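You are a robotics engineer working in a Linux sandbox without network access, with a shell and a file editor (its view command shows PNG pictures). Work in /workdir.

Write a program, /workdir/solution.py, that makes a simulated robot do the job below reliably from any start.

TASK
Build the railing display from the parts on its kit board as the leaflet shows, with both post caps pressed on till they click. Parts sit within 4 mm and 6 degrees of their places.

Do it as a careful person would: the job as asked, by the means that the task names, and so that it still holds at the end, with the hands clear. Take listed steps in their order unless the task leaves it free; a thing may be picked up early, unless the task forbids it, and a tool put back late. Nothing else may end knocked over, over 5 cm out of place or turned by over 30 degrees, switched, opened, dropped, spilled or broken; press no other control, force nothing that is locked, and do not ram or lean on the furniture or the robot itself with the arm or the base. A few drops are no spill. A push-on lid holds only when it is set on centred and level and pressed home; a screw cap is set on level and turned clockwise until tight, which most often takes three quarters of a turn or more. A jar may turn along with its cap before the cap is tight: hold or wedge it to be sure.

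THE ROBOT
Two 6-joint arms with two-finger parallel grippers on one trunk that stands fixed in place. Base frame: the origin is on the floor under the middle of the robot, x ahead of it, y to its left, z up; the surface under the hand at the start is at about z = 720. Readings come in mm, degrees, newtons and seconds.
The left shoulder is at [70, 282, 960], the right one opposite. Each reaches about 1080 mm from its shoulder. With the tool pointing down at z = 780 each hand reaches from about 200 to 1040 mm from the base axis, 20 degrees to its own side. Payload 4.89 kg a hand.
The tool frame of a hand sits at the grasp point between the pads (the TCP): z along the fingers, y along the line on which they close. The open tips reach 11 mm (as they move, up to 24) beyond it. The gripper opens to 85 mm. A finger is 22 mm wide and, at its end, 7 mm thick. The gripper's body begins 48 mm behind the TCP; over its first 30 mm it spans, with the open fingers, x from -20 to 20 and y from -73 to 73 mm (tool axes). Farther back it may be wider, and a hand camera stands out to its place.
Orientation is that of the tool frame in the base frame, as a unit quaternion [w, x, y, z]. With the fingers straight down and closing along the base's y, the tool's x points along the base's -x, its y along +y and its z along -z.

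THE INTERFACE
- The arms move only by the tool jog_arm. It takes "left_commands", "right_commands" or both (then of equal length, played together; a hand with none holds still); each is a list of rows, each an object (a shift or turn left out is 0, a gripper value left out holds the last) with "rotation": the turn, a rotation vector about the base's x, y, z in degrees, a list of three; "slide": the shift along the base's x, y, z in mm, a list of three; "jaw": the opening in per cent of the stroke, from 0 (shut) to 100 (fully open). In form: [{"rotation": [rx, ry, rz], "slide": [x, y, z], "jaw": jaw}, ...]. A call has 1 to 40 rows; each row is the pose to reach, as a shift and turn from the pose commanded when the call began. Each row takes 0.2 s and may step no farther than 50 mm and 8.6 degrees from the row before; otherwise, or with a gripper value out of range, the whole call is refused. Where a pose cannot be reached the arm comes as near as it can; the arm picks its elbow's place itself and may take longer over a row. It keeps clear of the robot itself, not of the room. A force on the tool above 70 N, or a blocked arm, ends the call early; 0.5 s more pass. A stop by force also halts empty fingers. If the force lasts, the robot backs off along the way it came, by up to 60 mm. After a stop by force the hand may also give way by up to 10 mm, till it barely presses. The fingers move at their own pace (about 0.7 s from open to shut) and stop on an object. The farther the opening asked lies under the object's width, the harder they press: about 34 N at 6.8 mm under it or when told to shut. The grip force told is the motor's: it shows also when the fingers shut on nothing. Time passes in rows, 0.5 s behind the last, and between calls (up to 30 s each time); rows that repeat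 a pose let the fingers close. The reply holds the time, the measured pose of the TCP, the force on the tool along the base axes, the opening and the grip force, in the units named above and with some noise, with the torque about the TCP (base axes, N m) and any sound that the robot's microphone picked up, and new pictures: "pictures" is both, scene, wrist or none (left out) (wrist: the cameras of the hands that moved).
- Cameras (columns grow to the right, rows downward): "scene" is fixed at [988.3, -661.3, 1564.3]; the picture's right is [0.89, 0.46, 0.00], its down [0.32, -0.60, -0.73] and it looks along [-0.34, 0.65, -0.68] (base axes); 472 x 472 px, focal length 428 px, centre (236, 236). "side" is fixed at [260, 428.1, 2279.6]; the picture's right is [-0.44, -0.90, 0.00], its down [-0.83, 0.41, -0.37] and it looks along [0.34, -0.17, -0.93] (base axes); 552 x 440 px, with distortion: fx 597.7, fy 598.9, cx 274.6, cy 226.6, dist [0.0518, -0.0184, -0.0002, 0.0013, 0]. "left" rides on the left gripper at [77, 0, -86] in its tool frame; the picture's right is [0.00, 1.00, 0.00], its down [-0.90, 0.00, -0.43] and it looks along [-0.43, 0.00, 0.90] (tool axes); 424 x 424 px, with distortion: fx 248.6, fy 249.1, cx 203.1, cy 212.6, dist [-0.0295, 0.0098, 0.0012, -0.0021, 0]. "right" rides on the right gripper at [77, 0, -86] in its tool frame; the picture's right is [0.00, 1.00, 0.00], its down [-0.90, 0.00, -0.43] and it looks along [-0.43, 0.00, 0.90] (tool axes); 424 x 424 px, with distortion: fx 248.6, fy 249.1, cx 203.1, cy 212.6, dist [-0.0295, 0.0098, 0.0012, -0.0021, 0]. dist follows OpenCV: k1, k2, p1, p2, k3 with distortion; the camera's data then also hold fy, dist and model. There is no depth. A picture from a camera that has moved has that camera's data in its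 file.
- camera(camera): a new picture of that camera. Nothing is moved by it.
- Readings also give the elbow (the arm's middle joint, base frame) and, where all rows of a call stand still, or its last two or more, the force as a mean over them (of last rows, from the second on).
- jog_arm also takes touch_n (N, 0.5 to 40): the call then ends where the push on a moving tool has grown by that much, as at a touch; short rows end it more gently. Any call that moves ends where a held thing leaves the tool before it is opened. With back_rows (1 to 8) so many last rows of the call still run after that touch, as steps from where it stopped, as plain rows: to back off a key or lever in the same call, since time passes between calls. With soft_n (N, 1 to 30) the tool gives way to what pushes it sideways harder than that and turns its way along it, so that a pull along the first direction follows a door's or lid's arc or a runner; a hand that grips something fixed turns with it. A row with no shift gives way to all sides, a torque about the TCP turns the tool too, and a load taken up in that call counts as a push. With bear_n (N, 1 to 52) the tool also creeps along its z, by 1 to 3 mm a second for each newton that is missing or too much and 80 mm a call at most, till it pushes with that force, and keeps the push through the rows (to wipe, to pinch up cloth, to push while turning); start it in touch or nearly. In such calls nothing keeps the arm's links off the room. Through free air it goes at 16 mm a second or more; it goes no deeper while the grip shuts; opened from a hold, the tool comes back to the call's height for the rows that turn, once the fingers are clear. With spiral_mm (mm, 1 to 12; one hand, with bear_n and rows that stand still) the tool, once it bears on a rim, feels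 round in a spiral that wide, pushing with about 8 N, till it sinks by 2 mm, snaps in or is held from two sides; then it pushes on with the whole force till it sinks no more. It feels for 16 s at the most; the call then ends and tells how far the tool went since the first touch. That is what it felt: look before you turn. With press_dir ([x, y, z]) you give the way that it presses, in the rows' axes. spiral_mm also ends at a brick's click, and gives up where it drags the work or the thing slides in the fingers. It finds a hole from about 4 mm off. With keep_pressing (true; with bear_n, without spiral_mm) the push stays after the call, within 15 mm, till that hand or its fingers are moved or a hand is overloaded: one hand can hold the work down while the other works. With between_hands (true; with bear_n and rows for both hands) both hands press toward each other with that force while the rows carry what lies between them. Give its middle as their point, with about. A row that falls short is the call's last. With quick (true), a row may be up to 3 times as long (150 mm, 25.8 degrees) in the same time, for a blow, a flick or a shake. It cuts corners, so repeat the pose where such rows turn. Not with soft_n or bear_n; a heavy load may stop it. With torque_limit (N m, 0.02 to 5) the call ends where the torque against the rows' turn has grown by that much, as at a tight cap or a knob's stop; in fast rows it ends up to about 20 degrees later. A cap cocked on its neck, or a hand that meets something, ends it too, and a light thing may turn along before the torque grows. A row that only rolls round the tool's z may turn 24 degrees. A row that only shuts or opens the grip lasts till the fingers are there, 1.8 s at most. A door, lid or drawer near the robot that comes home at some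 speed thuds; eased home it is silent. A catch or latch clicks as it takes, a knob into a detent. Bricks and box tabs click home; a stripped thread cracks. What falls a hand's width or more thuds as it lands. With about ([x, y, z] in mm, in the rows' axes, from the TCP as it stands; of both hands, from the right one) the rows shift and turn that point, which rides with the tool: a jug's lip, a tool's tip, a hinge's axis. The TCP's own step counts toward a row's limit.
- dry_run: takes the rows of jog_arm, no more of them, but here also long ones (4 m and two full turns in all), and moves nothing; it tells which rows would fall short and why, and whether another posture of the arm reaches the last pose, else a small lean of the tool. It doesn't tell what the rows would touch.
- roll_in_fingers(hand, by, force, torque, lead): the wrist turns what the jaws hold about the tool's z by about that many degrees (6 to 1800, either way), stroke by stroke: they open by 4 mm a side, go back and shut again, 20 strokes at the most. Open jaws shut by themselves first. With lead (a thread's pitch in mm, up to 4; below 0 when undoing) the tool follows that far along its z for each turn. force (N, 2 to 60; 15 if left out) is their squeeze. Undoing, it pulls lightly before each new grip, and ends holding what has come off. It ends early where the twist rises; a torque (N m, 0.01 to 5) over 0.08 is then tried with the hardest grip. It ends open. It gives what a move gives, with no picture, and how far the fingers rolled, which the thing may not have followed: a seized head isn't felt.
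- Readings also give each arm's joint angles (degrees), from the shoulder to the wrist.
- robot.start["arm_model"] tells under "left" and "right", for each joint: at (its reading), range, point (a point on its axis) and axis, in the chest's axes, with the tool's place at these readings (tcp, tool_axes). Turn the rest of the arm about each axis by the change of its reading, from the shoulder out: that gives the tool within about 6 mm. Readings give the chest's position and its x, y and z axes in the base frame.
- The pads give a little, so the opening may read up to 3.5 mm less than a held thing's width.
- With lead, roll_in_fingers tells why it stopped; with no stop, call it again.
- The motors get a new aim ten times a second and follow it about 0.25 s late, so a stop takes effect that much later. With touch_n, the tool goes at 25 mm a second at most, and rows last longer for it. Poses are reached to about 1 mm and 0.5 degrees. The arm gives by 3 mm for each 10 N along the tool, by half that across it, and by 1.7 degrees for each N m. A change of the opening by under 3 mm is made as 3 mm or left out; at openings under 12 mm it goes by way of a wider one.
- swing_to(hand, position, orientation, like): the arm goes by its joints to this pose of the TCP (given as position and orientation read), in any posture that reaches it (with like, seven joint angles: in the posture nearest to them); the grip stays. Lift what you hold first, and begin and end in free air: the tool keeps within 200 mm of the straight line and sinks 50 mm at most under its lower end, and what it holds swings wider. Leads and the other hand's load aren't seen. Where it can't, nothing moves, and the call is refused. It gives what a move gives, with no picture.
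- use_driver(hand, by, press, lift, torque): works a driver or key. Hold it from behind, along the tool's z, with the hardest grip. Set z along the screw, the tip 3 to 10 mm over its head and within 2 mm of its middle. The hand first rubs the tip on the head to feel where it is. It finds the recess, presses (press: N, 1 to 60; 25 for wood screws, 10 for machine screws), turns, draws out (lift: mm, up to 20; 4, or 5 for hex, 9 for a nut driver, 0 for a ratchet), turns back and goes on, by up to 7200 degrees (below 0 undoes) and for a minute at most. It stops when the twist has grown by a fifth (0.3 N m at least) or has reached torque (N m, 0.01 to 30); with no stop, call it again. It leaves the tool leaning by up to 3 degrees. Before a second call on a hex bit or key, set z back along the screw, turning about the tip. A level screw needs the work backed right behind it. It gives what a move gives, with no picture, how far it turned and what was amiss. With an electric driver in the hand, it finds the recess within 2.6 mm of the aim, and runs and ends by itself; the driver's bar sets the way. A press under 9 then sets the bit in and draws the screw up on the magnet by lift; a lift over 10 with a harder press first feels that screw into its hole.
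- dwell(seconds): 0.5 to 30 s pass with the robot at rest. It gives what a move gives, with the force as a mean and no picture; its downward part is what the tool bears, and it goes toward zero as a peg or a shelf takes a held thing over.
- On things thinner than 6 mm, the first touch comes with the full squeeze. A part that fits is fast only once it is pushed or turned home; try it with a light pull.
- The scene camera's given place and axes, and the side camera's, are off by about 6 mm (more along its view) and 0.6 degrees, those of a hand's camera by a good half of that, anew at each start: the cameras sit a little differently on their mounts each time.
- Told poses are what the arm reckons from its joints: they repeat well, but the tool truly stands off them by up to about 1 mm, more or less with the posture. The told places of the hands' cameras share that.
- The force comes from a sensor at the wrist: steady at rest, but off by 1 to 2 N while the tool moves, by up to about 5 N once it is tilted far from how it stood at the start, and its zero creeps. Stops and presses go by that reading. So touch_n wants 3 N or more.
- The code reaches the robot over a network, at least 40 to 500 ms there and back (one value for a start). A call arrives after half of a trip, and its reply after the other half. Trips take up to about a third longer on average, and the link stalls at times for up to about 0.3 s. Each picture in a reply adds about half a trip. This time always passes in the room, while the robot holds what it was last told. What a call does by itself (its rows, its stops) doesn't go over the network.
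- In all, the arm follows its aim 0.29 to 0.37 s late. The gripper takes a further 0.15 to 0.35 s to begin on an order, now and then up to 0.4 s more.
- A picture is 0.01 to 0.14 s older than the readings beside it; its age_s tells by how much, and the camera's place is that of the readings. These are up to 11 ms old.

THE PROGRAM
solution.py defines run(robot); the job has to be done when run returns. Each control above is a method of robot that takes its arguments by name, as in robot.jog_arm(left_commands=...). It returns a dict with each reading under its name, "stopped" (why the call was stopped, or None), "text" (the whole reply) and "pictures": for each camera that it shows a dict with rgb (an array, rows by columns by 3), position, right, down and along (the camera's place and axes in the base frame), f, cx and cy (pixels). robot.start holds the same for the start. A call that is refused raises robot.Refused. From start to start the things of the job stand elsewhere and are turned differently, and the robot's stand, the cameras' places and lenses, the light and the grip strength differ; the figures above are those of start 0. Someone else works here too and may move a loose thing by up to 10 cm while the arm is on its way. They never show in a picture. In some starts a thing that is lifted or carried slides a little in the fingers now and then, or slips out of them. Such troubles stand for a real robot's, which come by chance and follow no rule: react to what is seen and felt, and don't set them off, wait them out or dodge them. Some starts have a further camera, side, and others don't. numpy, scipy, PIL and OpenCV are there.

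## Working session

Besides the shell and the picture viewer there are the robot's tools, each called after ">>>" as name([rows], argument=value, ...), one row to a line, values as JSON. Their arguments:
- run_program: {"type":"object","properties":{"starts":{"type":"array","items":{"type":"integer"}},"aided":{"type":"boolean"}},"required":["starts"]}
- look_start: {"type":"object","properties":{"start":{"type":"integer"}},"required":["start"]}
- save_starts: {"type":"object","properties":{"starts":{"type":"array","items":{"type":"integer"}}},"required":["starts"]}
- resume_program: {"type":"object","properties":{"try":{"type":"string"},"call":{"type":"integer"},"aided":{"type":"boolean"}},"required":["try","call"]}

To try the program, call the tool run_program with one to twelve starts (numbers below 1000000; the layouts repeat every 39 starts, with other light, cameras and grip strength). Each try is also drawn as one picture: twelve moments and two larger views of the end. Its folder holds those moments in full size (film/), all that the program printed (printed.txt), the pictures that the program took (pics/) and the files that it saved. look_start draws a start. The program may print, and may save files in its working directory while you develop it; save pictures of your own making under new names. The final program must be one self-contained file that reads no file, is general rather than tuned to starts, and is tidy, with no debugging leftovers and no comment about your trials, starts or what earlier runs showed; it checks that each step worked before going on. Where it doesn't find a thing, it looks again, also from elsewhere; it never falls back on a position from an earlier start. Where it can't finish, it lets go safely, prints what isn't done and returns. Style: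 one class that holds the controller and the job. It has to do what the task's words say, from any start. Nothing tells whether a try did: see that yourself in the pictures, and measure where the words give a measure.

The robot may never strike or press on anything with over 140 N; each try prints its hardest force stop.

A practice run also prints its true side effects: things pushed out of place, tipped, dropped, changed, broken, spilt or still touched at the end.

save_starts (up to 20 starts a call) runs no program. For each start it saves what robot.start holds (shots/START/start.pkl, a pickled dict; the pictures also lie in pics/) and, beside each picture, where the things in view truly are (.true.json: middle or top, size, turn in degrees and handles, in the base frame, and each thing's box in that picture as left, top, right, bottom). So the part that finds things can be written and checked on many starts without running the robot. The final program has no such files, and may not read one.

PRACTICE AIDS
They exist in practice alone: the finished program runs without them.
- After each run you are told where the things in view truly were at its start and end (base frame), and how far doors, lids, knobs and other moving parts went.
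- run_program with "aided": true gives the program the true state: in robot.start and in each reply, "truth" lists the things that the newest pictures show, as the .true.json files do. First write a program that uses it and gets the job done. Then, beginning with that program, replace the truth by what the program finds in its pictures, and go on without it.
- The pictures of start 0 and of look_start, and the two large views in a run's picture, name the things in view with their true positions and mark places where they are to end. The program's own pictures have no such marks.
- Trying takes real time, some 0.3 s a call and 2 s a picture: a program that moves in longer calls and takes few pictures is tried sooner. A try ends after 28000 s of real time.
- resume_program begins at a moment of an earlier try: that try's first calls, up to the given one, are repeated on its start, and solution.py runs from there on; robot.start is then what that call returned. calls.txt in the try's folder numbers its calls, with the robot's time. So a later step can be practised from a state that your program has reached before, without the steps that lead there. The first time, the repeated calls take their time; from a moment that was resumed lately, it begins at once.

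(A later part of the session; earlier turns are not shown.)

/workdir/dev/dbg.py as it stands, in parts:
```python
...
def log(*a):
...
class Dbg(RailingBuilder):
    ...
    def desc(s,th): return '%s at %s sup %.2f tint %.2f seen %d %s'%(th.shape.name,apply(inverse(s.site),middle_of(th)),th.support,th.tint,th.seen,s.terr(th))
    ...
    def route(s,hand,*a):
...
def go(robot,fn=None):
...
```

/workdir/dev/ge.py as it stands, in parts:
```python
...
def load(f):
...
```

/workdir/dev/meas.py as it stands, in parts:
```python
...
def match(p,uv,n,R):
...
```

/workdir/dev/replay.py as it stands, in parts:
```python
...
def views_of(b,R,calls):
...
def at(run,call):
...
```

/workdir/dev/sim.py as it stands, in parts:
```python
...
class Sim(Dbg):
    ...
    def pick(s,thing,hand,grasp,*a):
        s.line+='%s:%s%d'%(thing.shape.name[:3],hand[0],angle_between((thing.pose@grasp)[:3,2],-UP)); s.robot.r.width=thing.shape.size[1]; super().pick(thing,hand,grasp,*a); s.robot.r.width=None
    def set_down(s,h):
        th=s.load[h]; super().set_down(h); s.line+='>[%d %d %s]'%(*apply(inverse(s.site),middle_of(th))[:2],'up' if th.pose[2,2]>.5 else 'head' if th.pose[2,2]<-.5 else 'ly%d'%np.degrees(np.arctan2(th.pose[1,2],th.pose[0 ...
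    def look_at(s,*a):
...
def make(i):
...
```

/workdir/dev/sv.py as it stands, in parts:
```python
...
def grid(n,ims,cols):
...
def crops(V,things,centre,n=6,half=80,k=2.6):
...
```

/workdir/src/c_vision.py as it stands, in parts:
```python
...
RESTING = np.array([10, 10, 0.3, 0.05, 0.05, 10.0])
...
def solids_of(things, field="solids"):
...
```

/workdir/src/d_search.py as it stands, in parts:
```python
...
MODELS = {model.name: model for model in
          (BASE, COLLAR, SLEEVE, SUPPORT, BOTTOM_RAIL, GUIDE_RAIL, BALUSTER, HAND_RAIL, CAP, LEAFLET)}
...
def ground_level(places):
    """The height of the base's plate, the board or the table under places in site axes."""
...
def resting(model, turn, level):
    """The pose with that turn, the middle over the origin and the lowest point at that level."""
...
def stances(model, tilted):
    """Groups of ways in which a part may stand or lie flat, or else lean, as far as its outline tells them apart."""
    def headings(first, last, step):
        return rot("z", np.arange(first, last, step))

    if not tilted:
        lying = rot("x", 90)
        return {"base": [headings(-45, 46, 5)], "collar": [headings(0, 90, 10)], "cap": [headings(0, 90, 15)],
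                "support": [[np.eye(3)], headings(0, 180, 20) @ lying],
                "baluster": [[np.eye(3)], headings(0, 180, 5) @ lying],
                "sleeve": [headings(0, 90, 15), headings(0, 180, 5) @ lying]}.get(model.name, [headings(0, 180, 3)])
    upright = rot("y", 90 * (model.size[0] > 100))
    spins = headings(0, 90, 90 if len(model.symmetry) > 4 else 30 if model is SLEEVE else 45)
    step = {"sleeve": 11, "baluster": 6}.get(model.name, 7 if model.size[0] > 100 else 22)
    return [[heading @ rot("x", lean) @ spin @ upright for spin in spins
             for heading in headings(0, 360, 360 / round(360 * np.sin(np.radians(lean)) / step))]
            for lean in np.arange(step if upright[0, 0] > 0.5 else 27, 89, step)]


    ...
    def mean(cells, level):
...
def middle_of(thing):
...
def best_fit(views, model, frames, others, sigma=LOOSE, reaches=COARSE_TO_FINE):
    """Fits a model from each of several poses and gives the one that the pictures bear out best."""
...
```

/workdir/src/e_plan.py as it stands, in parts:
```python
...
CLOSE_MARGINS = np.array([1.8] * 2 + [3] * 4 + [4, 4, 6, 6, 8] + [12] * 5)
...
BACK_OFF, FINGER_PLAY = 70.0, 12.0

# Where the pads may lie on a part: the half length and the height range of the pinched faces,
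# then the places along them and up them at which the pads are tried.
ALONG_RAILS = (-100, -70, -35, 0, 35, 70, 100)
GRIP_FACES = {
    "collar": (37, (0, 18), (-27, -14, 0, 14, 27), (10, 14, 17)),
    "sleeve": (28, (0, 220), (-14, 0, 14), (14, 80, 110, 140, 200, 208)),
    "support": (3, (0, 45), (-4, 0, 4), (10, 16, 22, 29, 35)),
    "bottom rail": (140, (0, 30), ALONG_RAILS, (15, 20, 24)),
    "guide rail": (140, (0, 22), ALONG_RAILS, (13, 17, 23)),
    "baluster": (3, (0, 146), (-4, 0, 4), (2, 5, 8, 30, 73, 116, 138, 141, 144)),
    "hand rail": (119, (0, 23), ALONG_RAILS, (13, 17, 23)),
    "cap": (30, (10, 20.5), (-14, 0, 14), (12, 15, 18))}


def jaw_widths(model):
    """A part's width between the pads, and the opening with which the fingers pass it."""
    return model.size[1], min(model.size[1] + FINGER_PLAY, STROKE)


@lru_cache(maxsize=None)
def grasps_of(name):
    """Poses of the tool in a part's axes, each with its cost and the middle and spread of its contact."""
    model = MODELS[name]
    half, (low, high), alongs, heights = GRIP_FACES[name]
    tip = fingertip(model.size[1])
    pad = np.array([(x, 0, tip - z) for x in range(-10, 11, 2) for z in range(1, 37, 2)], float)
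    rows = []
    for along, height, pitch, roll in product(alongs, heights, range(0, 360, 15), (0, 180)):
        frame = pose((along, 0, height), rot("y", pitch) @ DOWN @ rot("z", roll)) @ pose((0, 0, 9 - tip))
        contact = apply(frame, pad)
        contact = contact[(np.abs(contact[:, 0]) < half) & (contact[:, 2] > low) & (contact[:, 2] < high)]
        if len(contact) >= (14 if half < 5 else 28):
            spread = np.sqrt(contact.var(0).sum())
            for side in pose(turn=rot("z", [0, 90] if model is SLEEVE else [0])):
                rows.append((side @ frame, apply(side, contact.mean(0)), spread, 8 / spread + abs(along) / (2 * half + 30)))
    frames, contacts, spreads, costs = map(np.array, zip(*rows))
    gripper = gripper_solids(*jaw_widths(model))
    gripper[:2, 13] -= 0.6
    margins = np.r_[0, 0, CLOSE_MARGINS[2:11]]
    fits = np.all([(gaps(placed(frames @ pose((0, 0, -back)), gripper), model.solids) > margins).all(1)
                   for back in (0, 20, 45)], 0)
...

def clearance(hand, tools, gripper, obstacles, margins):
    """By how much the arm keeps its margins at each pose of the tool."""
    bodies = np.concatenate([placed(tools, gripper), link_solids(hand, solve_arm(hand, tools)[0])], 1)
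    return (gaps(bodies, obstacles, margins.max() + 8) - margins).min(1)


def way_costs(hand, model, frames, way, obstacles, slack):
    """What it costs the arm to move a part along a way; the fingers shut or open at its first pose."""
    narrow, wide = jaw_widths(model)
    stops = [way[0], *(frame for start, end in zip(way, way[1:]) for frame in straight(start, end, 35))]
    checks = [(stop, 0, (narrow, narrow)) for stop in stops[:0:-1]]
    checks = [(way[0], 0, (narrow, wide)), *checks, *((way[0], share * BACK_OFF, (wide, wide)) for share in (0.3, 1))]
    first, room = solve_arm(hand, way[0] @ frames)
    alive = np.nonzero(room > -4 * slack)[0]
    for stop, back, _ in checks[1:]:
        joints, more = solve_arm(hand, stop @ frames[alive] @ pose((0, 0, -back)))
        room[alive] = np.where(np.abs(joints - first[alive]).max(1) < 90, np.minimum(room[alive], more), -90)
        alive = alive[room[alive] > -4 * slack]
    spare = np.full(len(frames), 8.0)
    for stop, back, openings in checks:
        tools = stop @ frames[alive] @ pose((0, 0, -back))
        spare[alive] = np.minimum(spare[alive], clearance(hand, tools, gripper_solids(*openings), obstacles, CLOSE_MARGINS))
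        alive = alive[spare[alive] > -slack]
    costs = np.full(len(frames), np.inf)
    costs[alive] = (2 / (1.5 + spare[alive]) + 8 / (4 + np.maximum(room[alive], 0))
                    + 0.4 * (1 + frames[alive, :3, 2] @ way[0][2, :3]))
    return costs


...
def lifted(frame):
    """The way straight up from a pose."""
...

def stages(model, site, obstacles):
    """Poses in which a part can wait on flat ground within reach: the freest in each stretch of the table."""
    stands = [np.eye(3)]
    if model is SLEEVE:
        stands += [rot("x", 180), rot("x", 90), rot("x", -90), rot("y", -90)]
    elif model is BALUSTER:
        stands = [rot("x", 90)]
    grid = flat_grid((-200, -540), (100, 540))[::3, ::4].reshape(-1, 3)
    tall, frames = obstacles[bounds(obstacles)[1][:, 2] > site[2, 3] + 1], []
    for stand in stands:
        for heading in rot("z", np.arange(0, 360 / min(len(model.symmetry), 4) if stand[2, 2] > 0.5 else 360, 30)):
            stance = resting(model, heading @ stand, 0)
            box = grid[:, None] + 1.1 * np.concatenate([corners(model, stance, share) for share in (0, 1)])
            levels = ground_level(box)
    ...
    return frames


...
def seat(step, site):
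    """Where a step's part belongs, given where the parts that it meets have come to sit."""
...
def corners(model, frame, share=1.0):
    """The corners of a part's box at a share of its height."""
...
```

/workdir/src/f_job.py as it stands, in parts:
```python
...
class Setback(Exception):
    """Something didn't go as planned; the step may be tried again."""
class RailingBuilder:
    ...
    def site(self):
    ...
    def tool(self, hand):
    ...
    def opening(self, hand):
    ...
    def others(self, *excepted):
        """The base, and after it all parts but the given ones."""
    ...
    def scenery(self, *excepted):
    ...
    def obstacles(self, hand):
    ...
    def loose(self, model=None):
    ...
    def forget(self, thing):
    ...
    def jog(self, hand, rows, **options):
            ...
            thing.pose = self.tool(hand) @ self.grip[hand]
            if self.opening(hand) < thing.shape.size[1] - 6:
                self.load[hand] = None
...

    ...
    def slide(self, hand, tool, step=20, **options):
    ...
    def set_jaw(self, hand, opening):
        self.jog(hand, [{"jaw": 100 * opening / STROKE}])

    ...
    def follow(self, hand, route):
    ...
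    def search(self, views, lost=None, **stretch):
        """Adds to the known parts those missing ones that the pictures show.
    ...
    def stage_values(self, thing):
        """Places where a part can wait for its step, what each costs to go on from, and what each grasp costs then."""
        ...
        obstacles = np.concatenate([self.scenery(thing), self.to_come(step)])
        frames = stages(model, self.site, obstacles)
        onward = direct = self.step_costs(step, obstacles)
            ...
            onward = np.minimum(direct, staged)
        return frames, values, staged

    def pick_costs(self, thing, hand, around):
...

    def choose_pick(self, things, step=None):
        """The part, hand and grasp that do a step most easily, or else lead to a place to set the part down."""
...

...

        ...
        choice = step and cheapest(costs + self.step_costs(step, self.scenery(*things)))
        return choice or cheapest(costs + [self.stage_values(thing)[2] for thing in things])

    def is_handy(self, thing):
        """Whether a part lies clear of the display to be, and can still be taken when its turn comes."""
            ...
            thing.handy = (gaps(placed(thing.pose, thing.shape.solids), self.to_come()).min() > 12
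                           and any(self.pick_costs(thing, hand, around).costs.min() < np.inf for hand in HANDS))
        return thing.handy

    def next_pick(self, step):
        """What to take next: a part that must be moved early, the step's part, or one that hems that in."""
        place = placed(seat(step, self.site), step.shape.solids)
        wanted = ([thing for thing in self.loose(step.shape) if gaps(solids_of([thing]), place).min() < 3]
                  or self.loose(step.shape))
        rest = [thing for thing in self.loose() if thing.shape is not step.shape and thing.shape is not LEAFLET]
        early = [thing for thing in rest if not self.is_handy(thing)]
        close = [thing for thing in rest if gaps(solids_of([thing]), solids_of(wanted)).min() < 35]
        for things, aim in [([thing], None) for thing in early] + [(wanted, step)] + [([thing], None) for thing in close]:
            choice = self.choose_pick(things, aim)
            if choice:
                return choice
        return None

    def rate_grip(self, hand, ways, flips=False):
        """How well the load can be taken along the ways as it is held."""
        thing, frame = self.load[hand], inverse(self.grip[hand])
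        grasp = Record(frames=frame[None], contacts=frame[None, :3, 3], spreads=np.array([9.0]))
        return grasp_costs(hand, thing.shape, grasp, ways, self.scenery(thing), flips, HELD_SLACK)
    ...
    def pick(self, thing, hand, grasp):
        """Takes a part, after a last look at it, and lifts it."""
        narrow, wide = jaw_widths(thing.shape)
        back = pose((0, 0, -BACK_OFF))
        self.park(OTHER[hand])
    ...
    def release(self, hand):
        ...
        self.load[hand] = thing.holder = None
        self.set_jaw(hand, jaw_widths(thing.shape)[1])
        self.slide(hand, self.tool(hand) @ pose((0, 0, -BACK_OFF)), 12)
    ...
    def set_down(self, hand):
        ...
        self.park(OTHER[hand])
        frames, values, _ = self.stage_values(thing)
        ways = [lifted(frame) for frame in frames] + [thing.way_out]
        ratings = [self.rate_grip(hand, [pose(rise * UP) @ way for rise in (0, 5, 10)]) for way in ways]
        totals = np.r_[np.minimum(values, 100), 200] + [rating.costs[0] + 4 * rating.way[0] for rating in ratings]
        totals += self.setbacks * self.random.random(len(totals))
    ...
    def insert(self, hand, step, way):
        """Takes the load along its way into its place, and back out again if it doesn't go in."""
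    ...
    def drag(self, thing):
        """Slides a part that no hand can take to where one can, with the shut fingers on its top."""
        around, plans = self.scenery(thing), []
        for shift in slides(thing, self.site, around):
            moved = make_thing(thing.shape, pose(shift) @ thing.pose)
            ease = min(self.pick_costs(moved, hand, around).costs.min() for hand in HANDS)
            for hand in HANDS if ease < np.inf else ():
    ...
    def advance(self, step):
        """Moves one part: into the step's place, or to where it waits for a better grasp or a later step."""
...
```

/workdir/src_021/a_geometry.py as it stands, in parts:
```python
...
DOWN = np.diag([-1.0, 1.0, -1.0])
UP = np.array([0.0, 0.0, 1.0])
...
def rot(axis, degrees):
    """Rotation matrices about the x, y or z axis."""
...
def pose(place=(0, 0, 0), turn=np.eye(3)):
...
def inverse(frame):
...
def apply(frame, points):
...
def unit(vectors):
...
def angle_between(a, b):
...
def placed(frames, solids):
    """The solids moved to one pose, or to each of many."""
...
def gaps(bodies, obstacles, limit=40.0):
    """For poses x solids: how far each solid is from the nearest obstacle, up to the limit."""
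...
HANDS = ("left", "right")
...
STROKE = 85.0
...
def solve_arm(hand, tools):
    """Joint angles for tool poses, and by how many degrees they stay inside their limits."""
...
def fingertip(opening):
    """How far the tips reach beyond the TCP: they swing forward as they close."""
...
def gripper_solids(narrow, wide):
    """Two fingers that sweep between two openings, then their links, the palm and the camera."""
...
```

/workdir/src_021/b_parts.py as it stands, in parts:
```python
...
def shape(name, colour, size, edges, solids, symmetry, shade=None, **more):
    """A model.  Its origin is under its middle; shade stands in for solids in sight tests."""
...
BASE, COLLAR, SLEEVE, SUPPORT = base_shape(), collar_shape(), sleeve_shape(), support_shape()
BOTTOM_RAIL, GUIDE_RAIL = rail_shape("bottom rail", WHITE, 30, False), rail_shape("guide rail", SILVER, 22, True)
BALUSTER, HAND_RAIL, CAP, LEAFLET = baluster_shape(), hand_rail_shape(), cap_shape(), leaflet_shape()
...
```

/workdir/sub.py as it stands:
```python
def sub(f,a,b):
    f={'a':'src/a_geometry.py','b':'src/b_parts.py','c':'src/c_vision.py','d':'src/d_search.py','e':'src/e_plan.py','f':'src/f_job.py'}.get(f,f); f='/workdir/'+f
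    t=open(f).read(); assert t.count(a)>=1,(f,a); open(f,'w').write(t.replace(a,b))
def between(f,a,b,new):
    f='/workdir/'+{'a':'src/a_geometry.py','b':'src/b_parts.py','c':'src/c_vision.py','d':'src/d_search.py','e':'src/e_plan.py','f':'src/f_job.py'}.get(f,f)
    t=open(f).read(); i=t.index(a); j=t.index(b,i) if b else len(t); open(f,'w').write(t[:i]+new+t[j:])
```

```bash
cd /workdir && rm -rf src_027 && cp -r src src_027 && python - <<'E'
from sub import *
between('e','# Where the pads may lie on a part','def clearance(','''# Where the pads may lie on a part: the half length and the height range of the pinched faces,
# then the places along them and up them at which the pads are tried.
ALONG_RAILS = (-100, -70, -35, 0, 35, 70, 100)
GRIP_FACES = {
    "collar": (37, (0, 18), (-27, -14, 0, 14, 27), (10, 14, 17)),
    "sleeve": (28, (0, 220), (-14, 0, 14), (14, 80, 110, 140, 200, 208)),
    "support": (3, (0, 45), (-4, 0, 4), (10, 16, 22, 29, 35)),
    "bottom rail": (140, (0, 30), ALONG_RAILS, (10, 15, 20, 24)),
    "guide rail": (140, (0, 22), ALONG_RAILS, (13, 17, 23)),
    "baluster": (3, (0, 146), (-4, 0, 4), (2, 5, 8, 30, 73, 116, 138, 141, 144)),
    "hand rail": (119, (0, 23), ALONG_RAILS, (9, 13, 17, 23)),
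    "cap": (30, (10, 20.5), (-14, 0, 14), (12, 15, 18))}
# The same for a rail that lies on its side and is pinched by its top and bottom; heights count from its middle.
SIDEWAYS_FACES = {"bottom rail": (140, (-15, 15), (-35, 0, 35), (0, 5, 9)),
                  "guide rail": (140, (-15, 15), (-35, 0, 35), (0, 5, 9)),
                  "hand rail": (119, (16, 24), (-35, 0, 35), (14, 18))}


def jaw_widths(model, grasps):
    """A part's width between the pads in each grasp, and the opening with which the fingers pass it."""
    narrow = np.where(np.abs(grasps[..., 2, 1]) > 0.7, model.size[2], model.size[1])
    return narrow, np.minimum(narrow + FINGER_PLAY, STROKE)


def grippers(narrow, wide):
    """The gripper's solids for each of many pairs of openings."""
    pairs, which = np.unique(np.c_[narrow, wide], axis=0, return_inverse=True)
    return np.reshape([gripper_solids(*pair) for pair in pairs], (-1, 11, 16))[which.ravel()]


@lru_cache(maxsize=None)
def grasps_of(name):
    """Poses of the tool in a part's axes, each with its cost and the middle and spread of its contact."""
    model, rows = MODELS[name], []
    sides = [(side, GRIP_FACES[name]) for side in pose(turn=rot("z", [0, 90] if model is SLEEVE else [0]))]
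    if name in SIDEWAYS_FACES:
        sides.append((pose(model.middle, rot("x", 90)), SIDEWAYS_FACES[name]))
    for side, (half, (low, high), alongs, heights) in sides:
        tip = fingertip(jaw_widths(model, side)[0])
        pad = np.array([(x, 0, tip - z) for x in range(-10, 11, 2) for z in range(1, 37, 2)], float)
        for along, height, pitch, roll in product(alongs, heights, range(0, 360, 15), (0, 180)):
            frame = pose((along, 0, height), rot("y", pitch) @ DOWN @ rot("z", roll)) @ pose((0, 0, 9 - tip))
            contact = apply(frame, pad)
            contact = contact[(np.abs(contact[:, 0]) < half) & (contact[:, 2] > low) & (contact[:, 2] < high)]
            if len(contact) >= (14 if half < 5 else 28):
                spread = np.sqrt(contact.var(0).sum())
                rows.append((side @ frame, apply(side, contact.mean(0)), spread, 8 / spread + abs(along) / (2 * half + 30)))
    frames, contacts, spreads, costs = map(np.array, zip(*rows))
    gripper = grippers(*jaw_widths(model, frames))
    gripper[:, :2, 13] -= 0.6
    margins = np.r_[0, 0, CLOSE_MARGINS[2:11]]
    fits = np.all([(gaps(placed(frames @ pose((0, 0, -back)), gripper), model.solids) > margins).all(1)
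                   for back in (0, 20, 45)], 0)
    return Record(frames=frames[fits], contacts=contacts[fits], spreads=spreads[fits], costs=costs[fits])


''')
sub('e','    narrow, wide = jaw_widths(model)\n    stops','    narrow, wide = jaw_widths(model, frames)\n    stops')
sub('e','''    for stop, back, openings in checks:
        tools = stop @ frames[alive] @ pose((0, 0, -back))
        spare[alive] = np.minimum(spare[alive], clearance(hand, tools, gripper_solids(*openings), obstacles, CLOSE_MARGINS))
''','''    for stop, back, (least, most) in checks:
        tools, gripper = stop @ frames[alive] @ pose((0, 0, -back)), grippers(least[alive], most[alive])
        spare[alive] = np.minimum(spare[alive], clearance(hand, tools, gripper, obstacles, CLOSE_MARGINS))
''')
sub('e','''def stages(model, site, obstacles):
    """Poses in which a part can wait on flat ground within reach: the freest in each stretch of the table."""
    stands = [np.eye(3)]
''','''def stages(thing, site, obstacles):
    """Poses in which a part can wait on flat ground within reach: the freest in each stretch of the table.

    A cap or a rail that has rolled over may be stood on its edge or end, half way to being righted.
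    """
    model, stands = thing.shape, [np.eye(3)]
''')
sub('e','''        stands = [rot("x", 90)]
''','''        stands = [rot("x", 90)]
    elif thing.pose[2, 2] < 0.5 and model is not SUPPORT:
        stands.append(rot("y", 90))
''')
sub('f','self.opening(hand) < thing.shape.size[1] - 6','self.opening(hand) < jaw_widths(thing.shape, inverse(self.grip[hand]))[0] - 6')
sub('f','frames = stages(model, self.site, obstacles)','frames = stages(thing, self.site, obstacles)')
sub('f','narrow, wide = jaw_widths(thing.shape)\n','narrow, wide = jaw_widths(thing.shape, grasp)\n')
sub('f','self.set_jaw(hand, jaw_widths(thing.shape)[1])','self.set_jaw(hand, jaw_widths(thing.shape, inverse(self.grip[hand]))[1])')
sub('f','{"jaw": 100 * opening / STROKE}','{"jaw": float(100 * opening / STROKE)}')
sub('f','        return frames, values, staged\n','        return Record(frames=frames, values=values, staged=staged, onward=onward)\n')
sub('f','self.stage_values(thing)[2] for thing','self.stage_values(thing).staged for thing')
sub('f','''        frames, values, _ = self.stage_values(thing)
        ways = [lifted(frame) for frame in frames] + [thing.way_out]
''','''        places = self.stage_values(thing)
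        ways = [lifted(frame) for frame in places.frames] + [thing.way_out]
''')
sub('f','np.r_[np.minimum(values, 100), 200]','np.r_[np.minimum(places.values, 100), 200]')
sub('f','''        around, plans = self.scenery(thing), []
''','''        around, onward, plans = self.scenery(thing), self.stage_values(thing).onward, []
''')
sub('f','ease = min(self.pick_costs(moved, hand, around).costs.min() for hand in HANDS)','ease = np.min(onward + [self.pick_costs(moved, hand, around).costs for hand in HANDS])')
sub('d','''        return {"base": [headings(-45, 46, 5)], "collar": [headings(0, 90, 10)], "cap": [headings(0, 90, 15)],
''','''        return {"base": [headings(-45, 46, 5)], "collar": [headings(0, 90, 10), headings(0, 180, 15) @ lying],
                "cap": [headings(0, 90, 15), headings(0, 180, 20) @ lying],
                "hand rail": [headings(0, 180, 3), headings(0, 180, 3) @ lying],
''')
sub('dev/sim.py','s.robot.r.width=thing.shape.size[1]','s.robot.r.width=float(jaw_widths(thing.shape,grasp)[0])')
sub('dev/sim.py',"'ly%d'%np.degrees(np.arctan2(th.pose[1,2],th.pose[0,2]))","('end' if abs(th.pose[2,0])>.7 else 'ly')+'%d'%np.degrees(np.arctan2(th.pose[1,2],th.pose[0,2]))")
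E
cat > dev/t6.py <<'E'
"""parts in odd stances: can the ideal planner get them in?"""
from sim import *
rng=np.random.default_rng(int(sys.argv[1]))
cases=[(CAP,'x',180),(CAP,'x',90),(BOTTOM_RAIL,'x',90),(BOTTOM_RAIL,'x',180),(GUIDE_RAIL,'x',90),(HAND_RAIL,'x',90),(HAND_RAIL,'x',180),(BALUSTER,'x',90),(COLLAR,'x',90)]
for m,ax,deg in cases:
  for lay in map(int,sys.argv[2:]):
    t0=time.process_time(); b=make(lay); msgs=[]; f_job.print=lambda *a:msgs.append(' '.join(map(str,a)))
    target=[s for s in b.steps if s.shape is m][-1]
    for st in takewhile(lambda s:s is not target,b.steps):
        th=b.loose(st.shape)[0]; th.pose=seat(st,b.site); th.seated=True; st.thing=th
    th=b.loose(m)[0]
    for _ in range(2000):
        p=np.r_[rng.uniform(-170,110),rng.uniform(-520,520),0]; st=resting(m,rot('z',rng.uniform(0,360))@rot(ax,deg),0)
        box=p+np.concatenate([corners(m,st,s) for s in (0,1)]); lv=ground_level(box); fr=b.site@pose(p+lv[0]*UP)@st
        if np.ptp(lv)==0 and gaps(placed(pose(3*UP)@fr,m.solids),b.scenery(th)).min()>2: break
    th.pose=fr; b.line=''
    try:
        for _ in range(6):
            if not target.thing: b.advance(target)
    except Setback as e: msgs.append(str(e))
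    print(lay,m.name,deg,p[:2].astype(int),'OK' if target.thing else 'FAIL',b.line,'cpu%d'%(time.process_time()-t0),msgs or '',flush=True)
E
cd dev; python -c "
from sim import *
for n in GRIP_FACES: print(n,len(grasps_of(n).frames))
"; (timeout 500 python t6.py 1 0 20 > /tmp/a.txt 2>&1 &); timeout 500 python t6.py 2 4 10; sleep 15; cat /tmp/a.txt
```

```text
collar 540
sleeve 600
support 720
bottom rail 960
guide rail 816
baluster 996
hand rail 830
cap 372
4 cap 180 [-144  104] OK cap:l60>[-139 307 end-89]cap:l0  cpu5 
10 cap 180 [-117 -462] OK cap:l44>[-152 -235 end0]cap:l0  cpu5 
4 cap 90 [-26 406] OK cap:l45  cpu0 
10 cap 90 [-80 441] OK cap:l0  cpu0 
4 bottom rail 90 [-84 246] OK bot:l45>[-67 307 end-149]bot:l60  cpu7 
10 bottom rail 90 [-10 354] OK bot:l44>[-68 307 end149]bot:l59  cpu6 
4 bottom rail 180 [-66 354] OK bot:l45>[-151 211 end90]bot:l59  cpu6 
10 bottom rail 180 [-57 370] OK bot:l44>[-151 211 end-120]bot:l59  cpu6 
4 guide rail 90 [-116  -88] OK gui:l15  cpu2 
10 guide rail 90 [-97 279] OK gui:l0  cpu1 
4 hand rail 90 [-118  324] OK han:l45>[-67 307 end-119]han:l45  cpu5 
10 hand rail 90 [-150  -58] OK han:l44>[-68 307 end-120]han:l44  cpu6 
4 hand rail 180 [-121 -113] OK han:l30>[-163 3 end-89]han:l45  cpu5 
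10 hand rail 180 [-96 333] OK han:l44>[-151 20 end-90]han:l44  cpu5 
4 baluster 90 [  46 -112] FAIL  cpu21 ['no hand can take it where it lies']
10 baluster 90 [-24 316] OK bal:l0  cpu3 
4 collar 90 [-111  212] OK col:l0>[-31 467 end-59]col:l45  cpu6 
10 collar 90 [24 15] OK col:l29  cpu1 
0 cap 180 [-162  263] OK cap:l45>[-152 -236 end0]cap:l0  cpu5 
20 cap 180 [-77 299] OK cap:l44>[-140 259 end-30]cap:l0  cpu5 
0 cap 90 [-113 -247] OK cap:l0  cpu0 
20 cap 90 [-158   29] OK cap:l0  cpu0 
0 bottom rail 90 [-128  332] OK bot:l44>[-68 308 end-119]bot:l59  cpu7 
20 bottom rail 90 [-101  279] OK bot:l45>[-68 307 end149]bot:l59  cpu6 
0 bottom rail 180 [-89 294] OK bot:l30>[-152 211 end60]bot:l60  cpu7 
20 bottom rail 180 [-124  334] OK bot:l45>[-152 211 end-90]bot:l60  cpu6 
0 guide rail 90 [-106  282] OK gui:l0  cpu1 
20 guide rail 90 [-149  126] OK gui:l0  cpu1 
0 hand rail 90 [-111  -78] OK han:l44>[51 -300 end-89]han:r44  cpu6 
20 hand rail 90 [ -99 -223] OK han:l15>[-152 4 end-90]han:l45  cpu5 
0 hand rail 180 [-113  153] OK han:l45>[-152 4 end90]han:l45  cpu5 
20 hand rail 180 [-159  278] OK han:l29>[-152 4 end89]han:l44  cpu4 
0 baluster 90 [  21 -299] OK bal:r0  cpu4 
20 baluster 90 [-103  144] OK bal:l0  cpu2 
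0 collar 90 [  40 -147] FAIL  cpu7 ['it had to be slid out from where it lay']
20 collar 90 [  3 -58] OK col:l14>[-80 307 end179]col:l44  cpu5 
```

```bash
cd /workdir && cat >> dev/dbg.py <<'E'
class Mis(Dbg):
    """drops parts on purpose, tilted, to exercise the recovery"""
    todo=['collar','sleeve','support','bottom rail','guide rail','baluster','hand rail','cap']
    tilt=(55,130); zone=((-120,-430),(80,430)); high=(10,60)
    def pick(s,thing,hand,grasp):
        super().pick(thing,hand,grasp)
        if thing.shape.name not in s.todo: return
        s.todo=list(s.todo); s.todo.remove(thing.shape.name); m=thing.shape
        rng=np.random.default_rng(int(abs(s.robot.start['right_position'][0])*100)+s.robot.n); tried=0
        for _ in range(20000):
            R=rot('z',rng.uniform(0,360))@rot('x',rng.choice([-1,1])*rng.uniform(*s.tilt))@rot('z',rng.uniform(-15,15) if m.size[0]>100 else rng.uniform(0,360))
            fr=s.site@pose((*rng.uniform(*s.zone),rng.uniform(*s.high)))@resting(m,R,0); tool=fr@inverse(s.grip[hand])
            if solve_arm(hand,tool)[1]<5: continue
            if gaps(placed(fr,m.solids),s.scenery(thing)).min()<9 or gaps(placed(pose((0,0,s.site[2,3]+25-apply(fr,m.middle)[2]))@fr,m.solids),solids_of(s.others(thing)[1:]),40).min()<15: continue
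            if clearance(hand,tool[None],gripper_solids(85,85),s.obstacles(hand),TRAVEL_MARGINS)[0]<0: continue
            r=s.route(hand,tool); tried+=1
            if r is not None or tried>5: break
        else: r=None
        if r is None: log('NO DROP',m.name); return
        s.follow(hand,r); log('DROP',s.desc(thing)); s.load[hand]=thing.holder=None; s.forget(thing); s.set_jaw(hand,85); s.slide(hand,s.tool(hand)@pose((0,0,-40)))
        raise Setback('dropped on purpose')
def mis(robot,fn=None,**k):
    global Dbg
    for a,b in k.items(): setattr(Mis,a,b)
    keep=Dbg; Dbg=Mis
    try: go(robot,fn or keep.run)
    finally: Dbg=keep
E
cat > solution.py <<'E'
import sys; sys.path.insert(0,'/workdir/dev')
from dbg import *
def run(robot): mis(robot)
E
cat > dev/ms2.py <<'E'
import re,glob,sys
for f in sorted(glob.glob('/workdir/runs/%s*/log.txt'%sys.argv[1])):
    print(f.split('/')[3]); n=0; on=False; rep=None
    for l in open(f):
        m=re.match(r'\s+#(\d+) ',l)
        if m: n=int(m[1])
        l=re.sub(r' +',' ',l.strip()).replace('[ ','[').replace('; trying again','').replace('the ','')
        if l.startswith('=== STEP'): on=True
        if not on or 'on purpose' in l: continue
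        o=None
        if l.startswith(('DROP','DRAG')): o=re.sub(r' sup.* yaw \S+','',l)
        elif l.startswith('found'): o=re.sub(r' tint.*truth| yaw \S+','',l)
        elif l.startswith(('PRINT','NO DROP','SETDOWN','Trace')) or l.startswith('missing') and '[]' not in l: o=l
        if o and o!=rep: print('  ',n,o[:130])
        rep=o or rep
E
```

```text
(no output)
```

>>> run_program(starts=[29,35,36], aided=true)

```text
start 29: the program ran to its end; ended at 1109 s after 566 calls; force stops 0; side effects: none; picture: runs/028_start29/film.png
truly, at the start (base frame, mm): white trim collar middle [758.0, 483.0, 740.0], turned -94.0 degrees; bracketed post sleeve middle [827.0, -172.0, 841.0], turned -1.0 degrees; white trim collar middle [758.0, 598.0, 740.0], turned -86.0 degrees; bracketed post sleeve middle [927.0, -226.0, 841.0], turned 14.0 degrees; white rail support middle [813.0, 732.0, 742.0], turned -6.0 degrees; white bottom rail middle [662.0, 570.0, 746.0], turned -101.0 degrees; silver guide rail middle [663.0, 183.0, 742.0], turned -90.0 degrees; black baluster middle [758.0, -93.0, 804.0], turned -90.0 degrees; black baluster middle [758.0, -140.0, 804.0], turned -90.0 degrees; black baluster middle [758.0, -187.0, 804.0], turned -90.0 degrees; black baluster middle [758.0, -234.0, 804.0], turned -90.0 degrees; black baluster middle [758.0, -281.0, 804.0], turned -90.0 degrees; cedar hand rail middle [668.0, -137.0, 744.0], turned -90.0 degrees; black post cap middle [868.0, 473.0, 748.0], turned -95.0 degrees; black post cap middle [868.0, 568.0, 748.0], turned -85.0 degrees; vice jaw middle [533.0, -580.0, 950.0], slid to -0.0 (shut 0.0, open 80.0)
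truly, at the end (base frame, mm): white trim collar middle [813.0, 353.0, 768.0], turned 90.0 degrees; bracketed post sleeve middle [813.0, 344.0, 869.0], turned -89.0 degrees; white trim collar middle [812.0, 14.0, 768.0], turned -180.0 degrees; bracketed post sleeve middle [812.0, 22.0, 869.0], turned 90.0 degrees; white rail support middle [812.0, 183.0, 781.0], turned 128.0 degrees; white bottom rail middle [813.0, 182.0, 819.0], turned 89.0 degrees; silver guide rail middle [713.0, 132.0, 746.0], turned -92.0 degrees; black baluster middle [758.0, -93.0, 804.0], turned -90.0 degrees; black baluster middle [758.0, -140.0, 804.0], turned -90.0 degrees; black baluster middle [758.0, -187.0, 804.0], turned -90.0 degrees; black baluster middle [758.0, -234.0, 804.0], turned -90.0 degrees; black baluster middle [758.0, -281.0, 804.0], turned -90.0 degrees; cedar hand rail middle [649.0, 315.0, 744.0], turned -90.0 degrees; black post cap middle [868.0, 473.0, 748.0], turned -95.0 degrees; black post cap middle [729.0, 549.0, 748.0], turned -179.0 degrees; vice jaw middle [533.0, -580.0, 950.0], slid to -0.0 (shut 0.0, open 80.0)
truly, parts that move: vice jaw slides from 0 (shut) to 80 (open) mm: -0 at the start, -0 to -0 on the way, -0 at the end
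collar: dropped on purpose; trying again
sleeve: dropped on purpose; trying again
support: dropped on purpose; trying again
bottom rail: dropped on purpose; trying again
bottom rail: dropped on purpose; trying again
guide rail: dropped on purpose; trying again
guide rail: the fingers met something on their way to the hand rail; trying again
guide rail: the hand rail keeps needing another grasp; trying again
guide rail: the hand rail keeps needing another grasp; trying again
guide rail: the hand rail keeps needing another grasp; trying again
guide rail: the hand rail keeps needing another grasp; trying again
guide rail: the hand rail keeps needing another grasp; trying again
guide rail: the hand rail keeps needing another grasp; trying again
Not done: 1 x guide rail not put in; 5 x baluster not put in; 1 x hand rail not put in; 2 x cap not put in

start 35: the program ran to its end; ended at 1546 s after 749 calls; force stops 0; side effects: none; picture: runs/028_start35/film.png
truly, at the start (base frame, mm): white trim collar middle [758.0, 483.0, 740.0], turned -94.0 degrees; bracketed post sleeve middle [888.0, -156.0, 841.0], turned -8.0 degrees; white trim collar middle [735.0, 623.0, 740.0], turned -95.0 degrees; bracketed post sleeve middle [852.0, -297.0, 841.0], turned 175.0 degrees; white rail support middle [842.0, 655.0, 753.0], turned 156.0 degrees; white bottom rail middle [663.0, 503.0, 746.0], turned -90.0 degrees; silver guide rail middle [663.0, 183.0, 742.0], turned -90.0 degrees; black baluster middle [758.0, -93.0, 804.0], turned -90.0 degrees; black baluster middle [758.0, -140.0, 804.0], turned -90.0 degrees; black baluster middle [758.0, -187.0, 804.0], turned -90.0 degrees; black baluster middle [758.0, -234.0, 804.0], turned -90.0 degrees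; black baluster middle [758.0, -281.0, 804.0], turned -90.0 degrees; cedar hand rail middle [639.0, -244.0, 744.0], turned -98.0 degrees; black post cap middle [887.0, 742.0, 737.0], turned -17.0 degrees; black post cap middle [854.0, 581.0, 748.0], turned -117.0 degrees; vice jaw middle [533.0, -580.0, 950.0], slid to -0.0 (shut 0.0, open 80.0)
truly, at the end (base frame, mm): white trim collar middle [813.0, 13.0, 768.0], turned 90.0 degrees; bracketed post sleeve middle [813.0, 344.0, 869.0], turned -90.0 degrees; white trim collar middle [813.0, 353.0, 768.0], turned 0.0 degrees; bracketed post sleeve middle [813.0, 22.0, 869.0], turned 90.0 degrees; white rail support middle [813.0, 183.0, 781.0], turned 75.0 degrees; white bottom rail middle [813.0, 182.0, 819.0], turned 90.0 degrees; silver guide rail middle [813.0, 183.0, 945.0], turned -90.0 degrees; black baluster middle [813.0, 89.0, 882.0], turned 70.0 degrees; black baluster middle [814.0, 277.0, 882.0], turned -105.0 degrees; black baluster middle [813.0, 229.0, 882.0], turned -45.0 degrees; black baluster middle [814.0, 183.0, 882.0], turned -60.0 degrees; black baluster middle [814.0, 135.0, 882.0], turned -75.0 degrees; cedar hand rail middle [813.0, 183.0, 957.0], turned 90.0 degrees; black post cap middle [813.0, 13.0, 986.0], turned -89.0 degrees; black post cap middle [813.0, 353.0, 986.0], turned 90.0 degrees; vice jaw middle [533.0, -580.0, 950.0], slid to -0.0 (shut 0.0, open 80.0)
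truly, parts that move: vice jaw slides from 0 (shut) to 80 (open) mm: -0 at the start, -0 to -0 on the way, -0 at the end
collar: the collar is no longer where it was; trying again
collar: dropped on purpose; trying again
sleeve: dropped on purpose; trying again
sleeve: it has shifted in the fingers; trying again
support: dropped on purpose; trying again
bottom rail: dropped on purpose; trying again
guide rail: dropped on purpose; trying again
baluster: dropped on purpose; trying again
hand rail: dropped on purpose; trying again
cap: dropped on purpose; trying again
The railing display is built and both caps have clicked.

start 36: the program ran to its end; ended at 1537 s after 682 calls; force stops 0; side effects: none; picture: runs/028_start36/film.png
truly, at the start (base frame, mm): white trim collar middle [826.0, 475.0, 740.0], turned 91.0 degrees; bracketed post sleeve middle [883.0, -103.0, 841.0], turned 166.0 degrees; white trim collar middle [810.0, 652.0, 740.0], turned -164.0 degrees; bracketed post sleeve middle [931.0, -308.0, 841.0], turned 110.0 degrees; white rail support middle [962.0, 664.0, 753.0], turned -84.0 degrees; white bottom rail middle [713.0, 503.0, 746.0], turned -90.0 degrees; silver guide rail middle [713.0, 183.0, 742.0], turned -90.0 degrees; black baluster middle [808.0, -93.0, 804.0], turned -90.0 degrees; black baluster middle [808.0, -140.0, 804.0], turned -90.0 degrees; black baluster middle [808.0, -187.0, 804.0], turned -90.0 degrees; black baluster middle [808.0, -234.0, 804.0], turned -90.0 degrees; black baluster middle [808.0, -281.0, 804.0], turned -90.0 degrees; cedar hand rail middle [705.0, -222.0, 744.0], turned 92.0 degrees; black post cap middle [918.0, 473.0, 748.0], turned -95.0 degrees; black post cap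 middle [918.0, 568.0, 748.0], turned -85.0 degrees; railing kit board middle [818.0, 183.0, 740.0], turned -90.0 degrees
truly, at the end (base frame, mm): white trim collar middle [862.0, 13.0, 768.0], turned -180.0 degrees; bracketed post sleeve middle [863.0, 344.0, 869.0], turned -90.0 degrees; white trim collar middle [863.0, 353.0, 768.0], turned -90.0 degrees; bracketed post sleeve middle [863.0, 22.0, 869.0], turned 90.0 degrees; white rail support middle [863.0, 183.0, 781.0], turned -153.0 degrees; white bottom rail middle [863.0, 182.0, 819.0], turned 90.0 degrees; silver guide rail middle [863.0, 182.0, 945.0], turned 90.0 degrees; black baluster middle [864.0, 88.0, 882.0], turned -80.0 degrees; black baluster middle [864.0, 276.0, 882.0], turned -90.0 degrees; black baluster middle [863.0, 229.0, 882.0], turned -60.0 degrees; black baluster middle [864.0, 182.0, 882.0], turned -60.0 degrees; black baluster middle [864.0, 135.0, 882.0], turned -64.0 degrees; cedar hand rail middle [864.0, 183.0, 957.0], turned 90.0 degrees; black post cap middle [863.0, 353.0, 986.0], turned -179.0 degrees; black post cap middle [863.0, 13.0, 986.0], turned -90.0 degrees; vice jaw middle [583.0, -580.0, 950.0], slid to -0.0 (shut 0.0, open 80.0)
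truly, parts that move: vice jaw slides from 0 (shut) to 80 (open) mm: -0 at the start, -0 to -0 on the way, -0 at the end
collar: dropped on purpose; trying again
sleeve: dropped on purpose; trying again
support: dropped on purpose; trying again
bottom rail: dropped on purpose; trying again
guide rail: dropped on purpose; trying again
baluster: dropped on purpose; trying again
baluster: it had to be slid out from where it lay; trying again
hand rail: dropped on purpose; trying again
cap: the cap is no longer where it was; trying again
cap: dropped on purpose; trying again
The railing display is built and both caps have clicked.
```

```bash
cd /workdir/dev && python ms2.py 028; grep -n "^PICK\|SETDOWN\|^PRINT" ../runs/028_start29/log.txt | tail -42 | head -16 | sed 's/  */ /g; s/sup.*truth//' | cut -c1-170
```

```text
028_start29
   38 DROP collar at [-8.7 -59.7 104.7] tilt 76.8/1
   46 found collar at [13.7 -99.3 36.9] sup 0.85 [-0.3 0. -0. ] tilt 0.1/0
   124 DROP sleeve at [-0.1 -20.8 107.9] tilt 95.4/1
   132 found sleeve at [-18. -33.7 56. ] sup 0.81 [-1. -0.7 -0. ] tilt 90.0/90
   198 DROP tilt 83.0/1
   206 found support at [-40.7 -16.5 39.8] sup 0.81 [-0.7 -0.2 -0.2] tilt 90.0/90
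   245 DROP bottom rail at [-19.7 425.6 83.3] tilt 79.4/0
   253 found bottom rail at [4.7 427.3 21.2] sup 0.91 [-0.8 -0.4 0.7] tilt 48.2/48
   263 DROP cap at [-115. 341. 81.2] tilt 68.1/0
   271 found bottom rail at [-14. 429.4 15.1] sup 0.87 [-0.5 -1.2 -0.3] tilt 0.1/0
   271 found cap at [-84.5 365.5 17.2] sup 0.75 [-1. -1.2 -0.2] tilt 0.1/0
   321 DROP guide rail at [-77.8 -43.6 102.7] tilt 60.4/0
   329 found guide rail at [-96.7 -49.9 16.2] sup 0.70 [3.2 0.4 1.3] tilt 69.3/90
   336 PRINT guide rail: fingers met something on their way to hand rail
   343 found hand rail at [-168.4 -301.1 10.8] sup 0.82 [0.9 -0.9 -1.9] tilt 0.3/0
   352 NO DROP hand rail
   352 SETDOWN
   414 PRINT guide rail: hand rail keeps needing another grasp
   450 SETDOWN
   459 PRINT guide rail: hand rail keeps needing another grasp
   468 SETDOWN
   477 PRINT guide rail: hand rail keeps needing another grasp
   486 SETDOWN
   496 PRINT guide rail: hand rail keeps needing another grasp
   532 SETDOWN
   541 PRINT guide rail: hand rail keeps needing another grasp
   549 SETDOWN
   559 PRINT guide rail: hand rail keeps needing another grasp
   566 PRINT Not done: 1 x guide rail not put in; 5 x baluster not put in; 1 x hand rail not put in; 2 x cap not put in
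028_start35
   31 PRINT collar: collar is no longer where it was
   38 found collar at [5.7 302.3 8.6] sup 0.83 [-2.3 -0.5 -0.3] tilt 0.0/0
   48 DROP collar at [-32.5 282.7 50.8] tilt 76.3/0
   56 found collar at [-40.6 288. 36.7] sup 0.77 [-1.6 0.1 -0.1] tilt 90.0/90
   98 SETDOWN
   152 DROP sleeve at [-54. 328. 114.] tilt 55.4/0
   160 found sleeve at [-44.8 375.4 45.2] sup 0.86 [-1.8 0.5 -0.6] tilt 90.0/90
   172 PRINT sleeve: it has shifted in fingers
   172 SETDOWN
   267 DROP tilt 55.5/1
   275 found support at [90.3 296.6 11.7] sup 0.85 [-0.7 -0.1 -0.2] tilt 90.0/91
   315 DROP bottom rail at [-113.4 398.6 78.8] tilt 64.1/0
   323 found bottom rail at [-107.7 412.8 14.9] sup 0.94 [-1.7 -0.1 0.2] tilt 0.0/0
   374 DROP guide rail at [-67.4 382.2 81.1] tilt 77.0/1
   382 found guide rail at [-47.6 391.5 10.7] sup 0.90 [-1.6 -0.3 -0.1] tilt 0.6/0
   432 DROP baluster at [-75.6 309.4 48.9] tilt 79.4/1
   456 found baluster at [-77.8 294.4 7.9] sup 0.93 [-0.8 0.5 0.1] tilt 90.0/90
   612 DROP hand rail at [-114.7 130. 72.1] tilt 73.3/0
   620 found hand rail at [-124. 131.9 23.8] sup 0.74 [-0.7 -0.1 -0.1] tilt 90.0/90
   628 SETDOWN
   675 DROP cap at [-72.2 390.7 71.9] tilt 61.7/1
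   683 found cap at [-53. 430.6 17. ] sup 0.78 [-1.1 -0.3 0.3] tilt 0.0/0
   749 PRINT The railing display is built and both caps have clicked.
028_start36
   38 DROP collar at [-85.8 -14.1 90.5] tilt 69.2/0
   46 found collar at [-84.1 -13.5 30.4] sup 0.77 [2. 0.8 -0.6] tilt 25.9/26
   125 DROP sleeve at [1.8 -65.6 123.6] tilt 108.8/0
   133 found sleeve at [4.4 -96.4 56.1] sup 0.78 [0.5 0.9 0.1] tilt 90.0/90
   199 DROP tilt 84.7/0
   207 found support at [9.2 436.3 11.8] sup 0.77 [1.3 0.7 0.1] tilt 90.0/90
   216 SETDOWN
   263 DROP bottom rail at [-83.5 423.4 82.2] tilt 73.9/0
   271 found bottom rail at [-66.5 426. 15.2] sup 0.81 [0.6 1.3 0.5] tilt 0.0/0
   325 DROP guide rail at [-77.6 295.8 83.9] tilt 65.2/1
   333 found guide rail at [-73.5 302.5 11.1] sup 0.75 [0.6 0.9 0.2] tilt 0.0/0
   383 DROP baluster at [-118.6 112.8 81.6] tilt 68.0/0
   391 found baluster at [-114.1 113.6 7.3] sup 0.81 [17. 18. -0.6] tilt 89.7/90
   501 DRAG baluster at [-114.1 113.6 7.3] tilt 89.7/90
   510 PRINT baluster: it had to be slid out from where it lay
   516 found baluster at [-178.4 109.8 7.1] sup 0.66 [12.7 12.1 -0.8] tilt 89.9/90
   555 DROP hand rail at [-107.9 317.4 81.9] tilt 63.2/0
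   563 found hand rail at [-108.2 351.2 13. ] sup 0.67 [1.9 1.6 0.2] tilt 0.0/0
   592 PRINT cap: cap is no longer where it was
   599 found cap at [65.5 287.4 17. ] sup 0.70 [0.6 0.7 0.2] tilt 0.3/0
   609 DROP cap at [-112.6 306.5 77.9] tilt 59.1/0
   617 found cap at [-74.1 330.5 16.9] sup 0.73 [1. 0.8 0.1] tilt 0.0/0
   682 PRINT The railing display is built and both caps have clicked.
96:PICK left collar at [-55.7 415.1 8.5]  [-1.2 -0.7 -0.9] yaw 3.9/-86 tilt 0.2/0 grasp [ -0. -30.1 22.4] z [-0. 0.5 -0.9] x [ 0.1 -0.9 -0.5]
132:PICK left sleeve at [ 4.5 -354.9 110.4]  [-0.1 -0.8 0.7] yaw -1.9/-1 tilt 0.1/0 grasp [ -5.6 0. 209.7] z [ 0.5 -0. -0.9] x [-0.9 0. -0.5]
147:PRINT sleeve: dropped on purpose; trying again
156:PICK left sleeve at [-18. -33.7 56. ]  [-1. -0.7 -0. ] yaw 48.1/48 tilt 90.0/90 grasp [ -0. -10.8 142.9] z [ 0.2 -0.2 -1. ] x [ 0.7 -0.6 0.3]
185:PICK right sleeve at [ 104.1 -411.9 110.7]  [-0.7 -1.2 1.1] yaw 13.9/14 tilt 0.2/0 grasp [ -5.6 0. 209.7] z [ 0.5 0.1 -0.9] x [-0.8 -0.2 -0.5]
215:PICK left  [-0.7 -0.3 -0.5] yaw 0.1/-6 tilt 0.8/0 grasp [-5.5 -5.5 35.5] z [ 0.3 0.3 -0.9] x [-0.6 -0.6 -0.5]
230:PRINT support: dropped on purpose; trying again
239:PICK left  [-0.7 -0.2 -0.2] yaw 23.9/-156 tilt 90.0/90 grasp [ 0. 17.5 2.2] z [ 0.2 -0.5 -0.9] x [ 0.4 -0.8 0.5]
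268:PICK left bottom rail at [-152.7 386.3 14.5]  [-2.2 -1.5 -0.8] yaw 79.5/-101 tilt 0.2/0 grasp [ 0. 0. 35.2] z [-0. -0. -1.] x [-0.2 -1. 0. ]
284:PRINT bottom rail: dropped on purpose; trying again
293:PICK left cap at [ 55.6 384.9 18.1]  [-0.9 -0.7 0.7] yaw 3.9/-86 tilt 0.4/0 grasp [ 0. 0. 28.3] z [-0. 0. -1.] x [-1. -0.1 0. ]
307:PRINT bottom rail: dropped on purpose; trying again
317:PICK left bottom rail at [-14. 429.4 15.1]  [-0.5 -1.2 -0.3] yaw 82.4/82 tilt 0.1/0 grasp [ 0. 0. 35.2] z [-0. -0. -1.] x [-0.1 -1. 0. ]
358:PICK left guide rail at [-150.6 -0.1 11.1]  [-0.7 -1. 0.1] yaw 89.9/-90 tilt 0.4/0 grasp [ 0. 0. 32.2] z [-0. -0. -1.] x [-0. -1. 0.]
373:PRINT guide rail: dropped on purpose; trying again
382:PICK left hand rail at [-146.4 -319.1 12.2]  [-1.1 0. -0.5] yaw 90.1/-90 tilt 0.1/0 grasp [ 0. 0. 29.8] z [-0. 0. -1.] x [ 0. -1. -0.]
```

```bash
cd /workdir && python - <<'E'
from sub import *
between('f','    def next_pick(self','    def rate_grip(self','''    def next_pick(self, step):
        """What to take next: a part that must be moved early, the step's part, or one that hems that in."""
        place = placed(seat(step, self.site), step.shape.solids)
        wanted = ([thing for thing in self.loose(step.shape) if gaps(solids_of([thing]), place).min() < 3]
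                  or self.loose(step.shape))
        rest = [thing for thing in self.loose() if thing.shape is not step.shape and thing.shape is not LEAFLET]
        for things, aim in [([thing], None) for thing in rest if not self.is_handy(thing)] + [(wanted, step)]:
            choice = self.choose_pick(things, aim)
            if choice:
                return choice
        for thing in rest:
            if thing.moves < 2 and any(self.can_take(part, self.scenery(part, thing)) for part in wanted):
                choice = gaps(solids_of([thing]), solids_of(wanted), 90).min() < 90 and self.choose_pick([thing])
                if choice:
                    return choice
        return None

''')
sub('f','''                           and any(self.pick_costs(thing, hand, around).costs.min() < np.inf for hand in HANDS))
''','''                           and self.can_take(thing, around))
''')
sub('f','''    def choose_pick(self''','''    def can_take(self, thing, around):
        return any(self.pick_costs(thing, hand, around).costs.min() < np.inf for hand in HANDS)

    def choose_pick(self''')
E
cd dev; cat > g1.py <<'E'
from sv import *
b,R=at('028_start29',321+2 if 0 else max(int(f[-7:-4]) for f in glob.glob('/workdir/runs/028_start29/state*.pkl') if int(f[-7:-4])<329)); b.save=lambda:None; b.overlay=lambda *a:None
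calls=[n for n,(k,a,r) in enumerate(R.tape,1) if k=='cam' and 322<n<=329]; V=views_of(b,R,calls)
lost=b.lost[0]; b.search(V,lost,low=np.array([-250,-270]),high=np.array([150,170])); th=b.things[-1]; print(b.desc(th))
loc=inverse(b.site)@th.pose; x,y,_=apply(loc,th.shape.middle); n=loc[:3,1]*np.sign(loc[2,1]); turn=Rotation.from_rotvec(unit(np.cross(n,UP))*np.radians(angle_between(n,UP))).as_matrix()@loc[:3,:3]
f=best_fit(V,th.shape,[b.site@pose((x,y,0))@resting(th.shape,turn,0)],b.others(th),RESTING); print(b.desc(f))
grid('g1',crops(V,[th],middle_of(th),3,90,2.4)+crops(V,[f],middle_of(th),3,90,2.4),3)
print(b.can_take(f,b.scenery(th)), b.can_take(th,b.scenery(th)))
E
python g1.py
```

```text
guide rail at [-114.4  -47.1   60.2] sup 0.67 tint 0.85 seen 169 vs truth [-14.4   3.2  45.3] yaw 80.4/-92 tilt 68.6/90
guide rail at [-111.7  -49.9   15. ] sup 0.31 tint 0.55 seen 222 vs truth [-11.7   0.3   0.1] yaw 82.1/-92 tilt 90.0/90
True True
```

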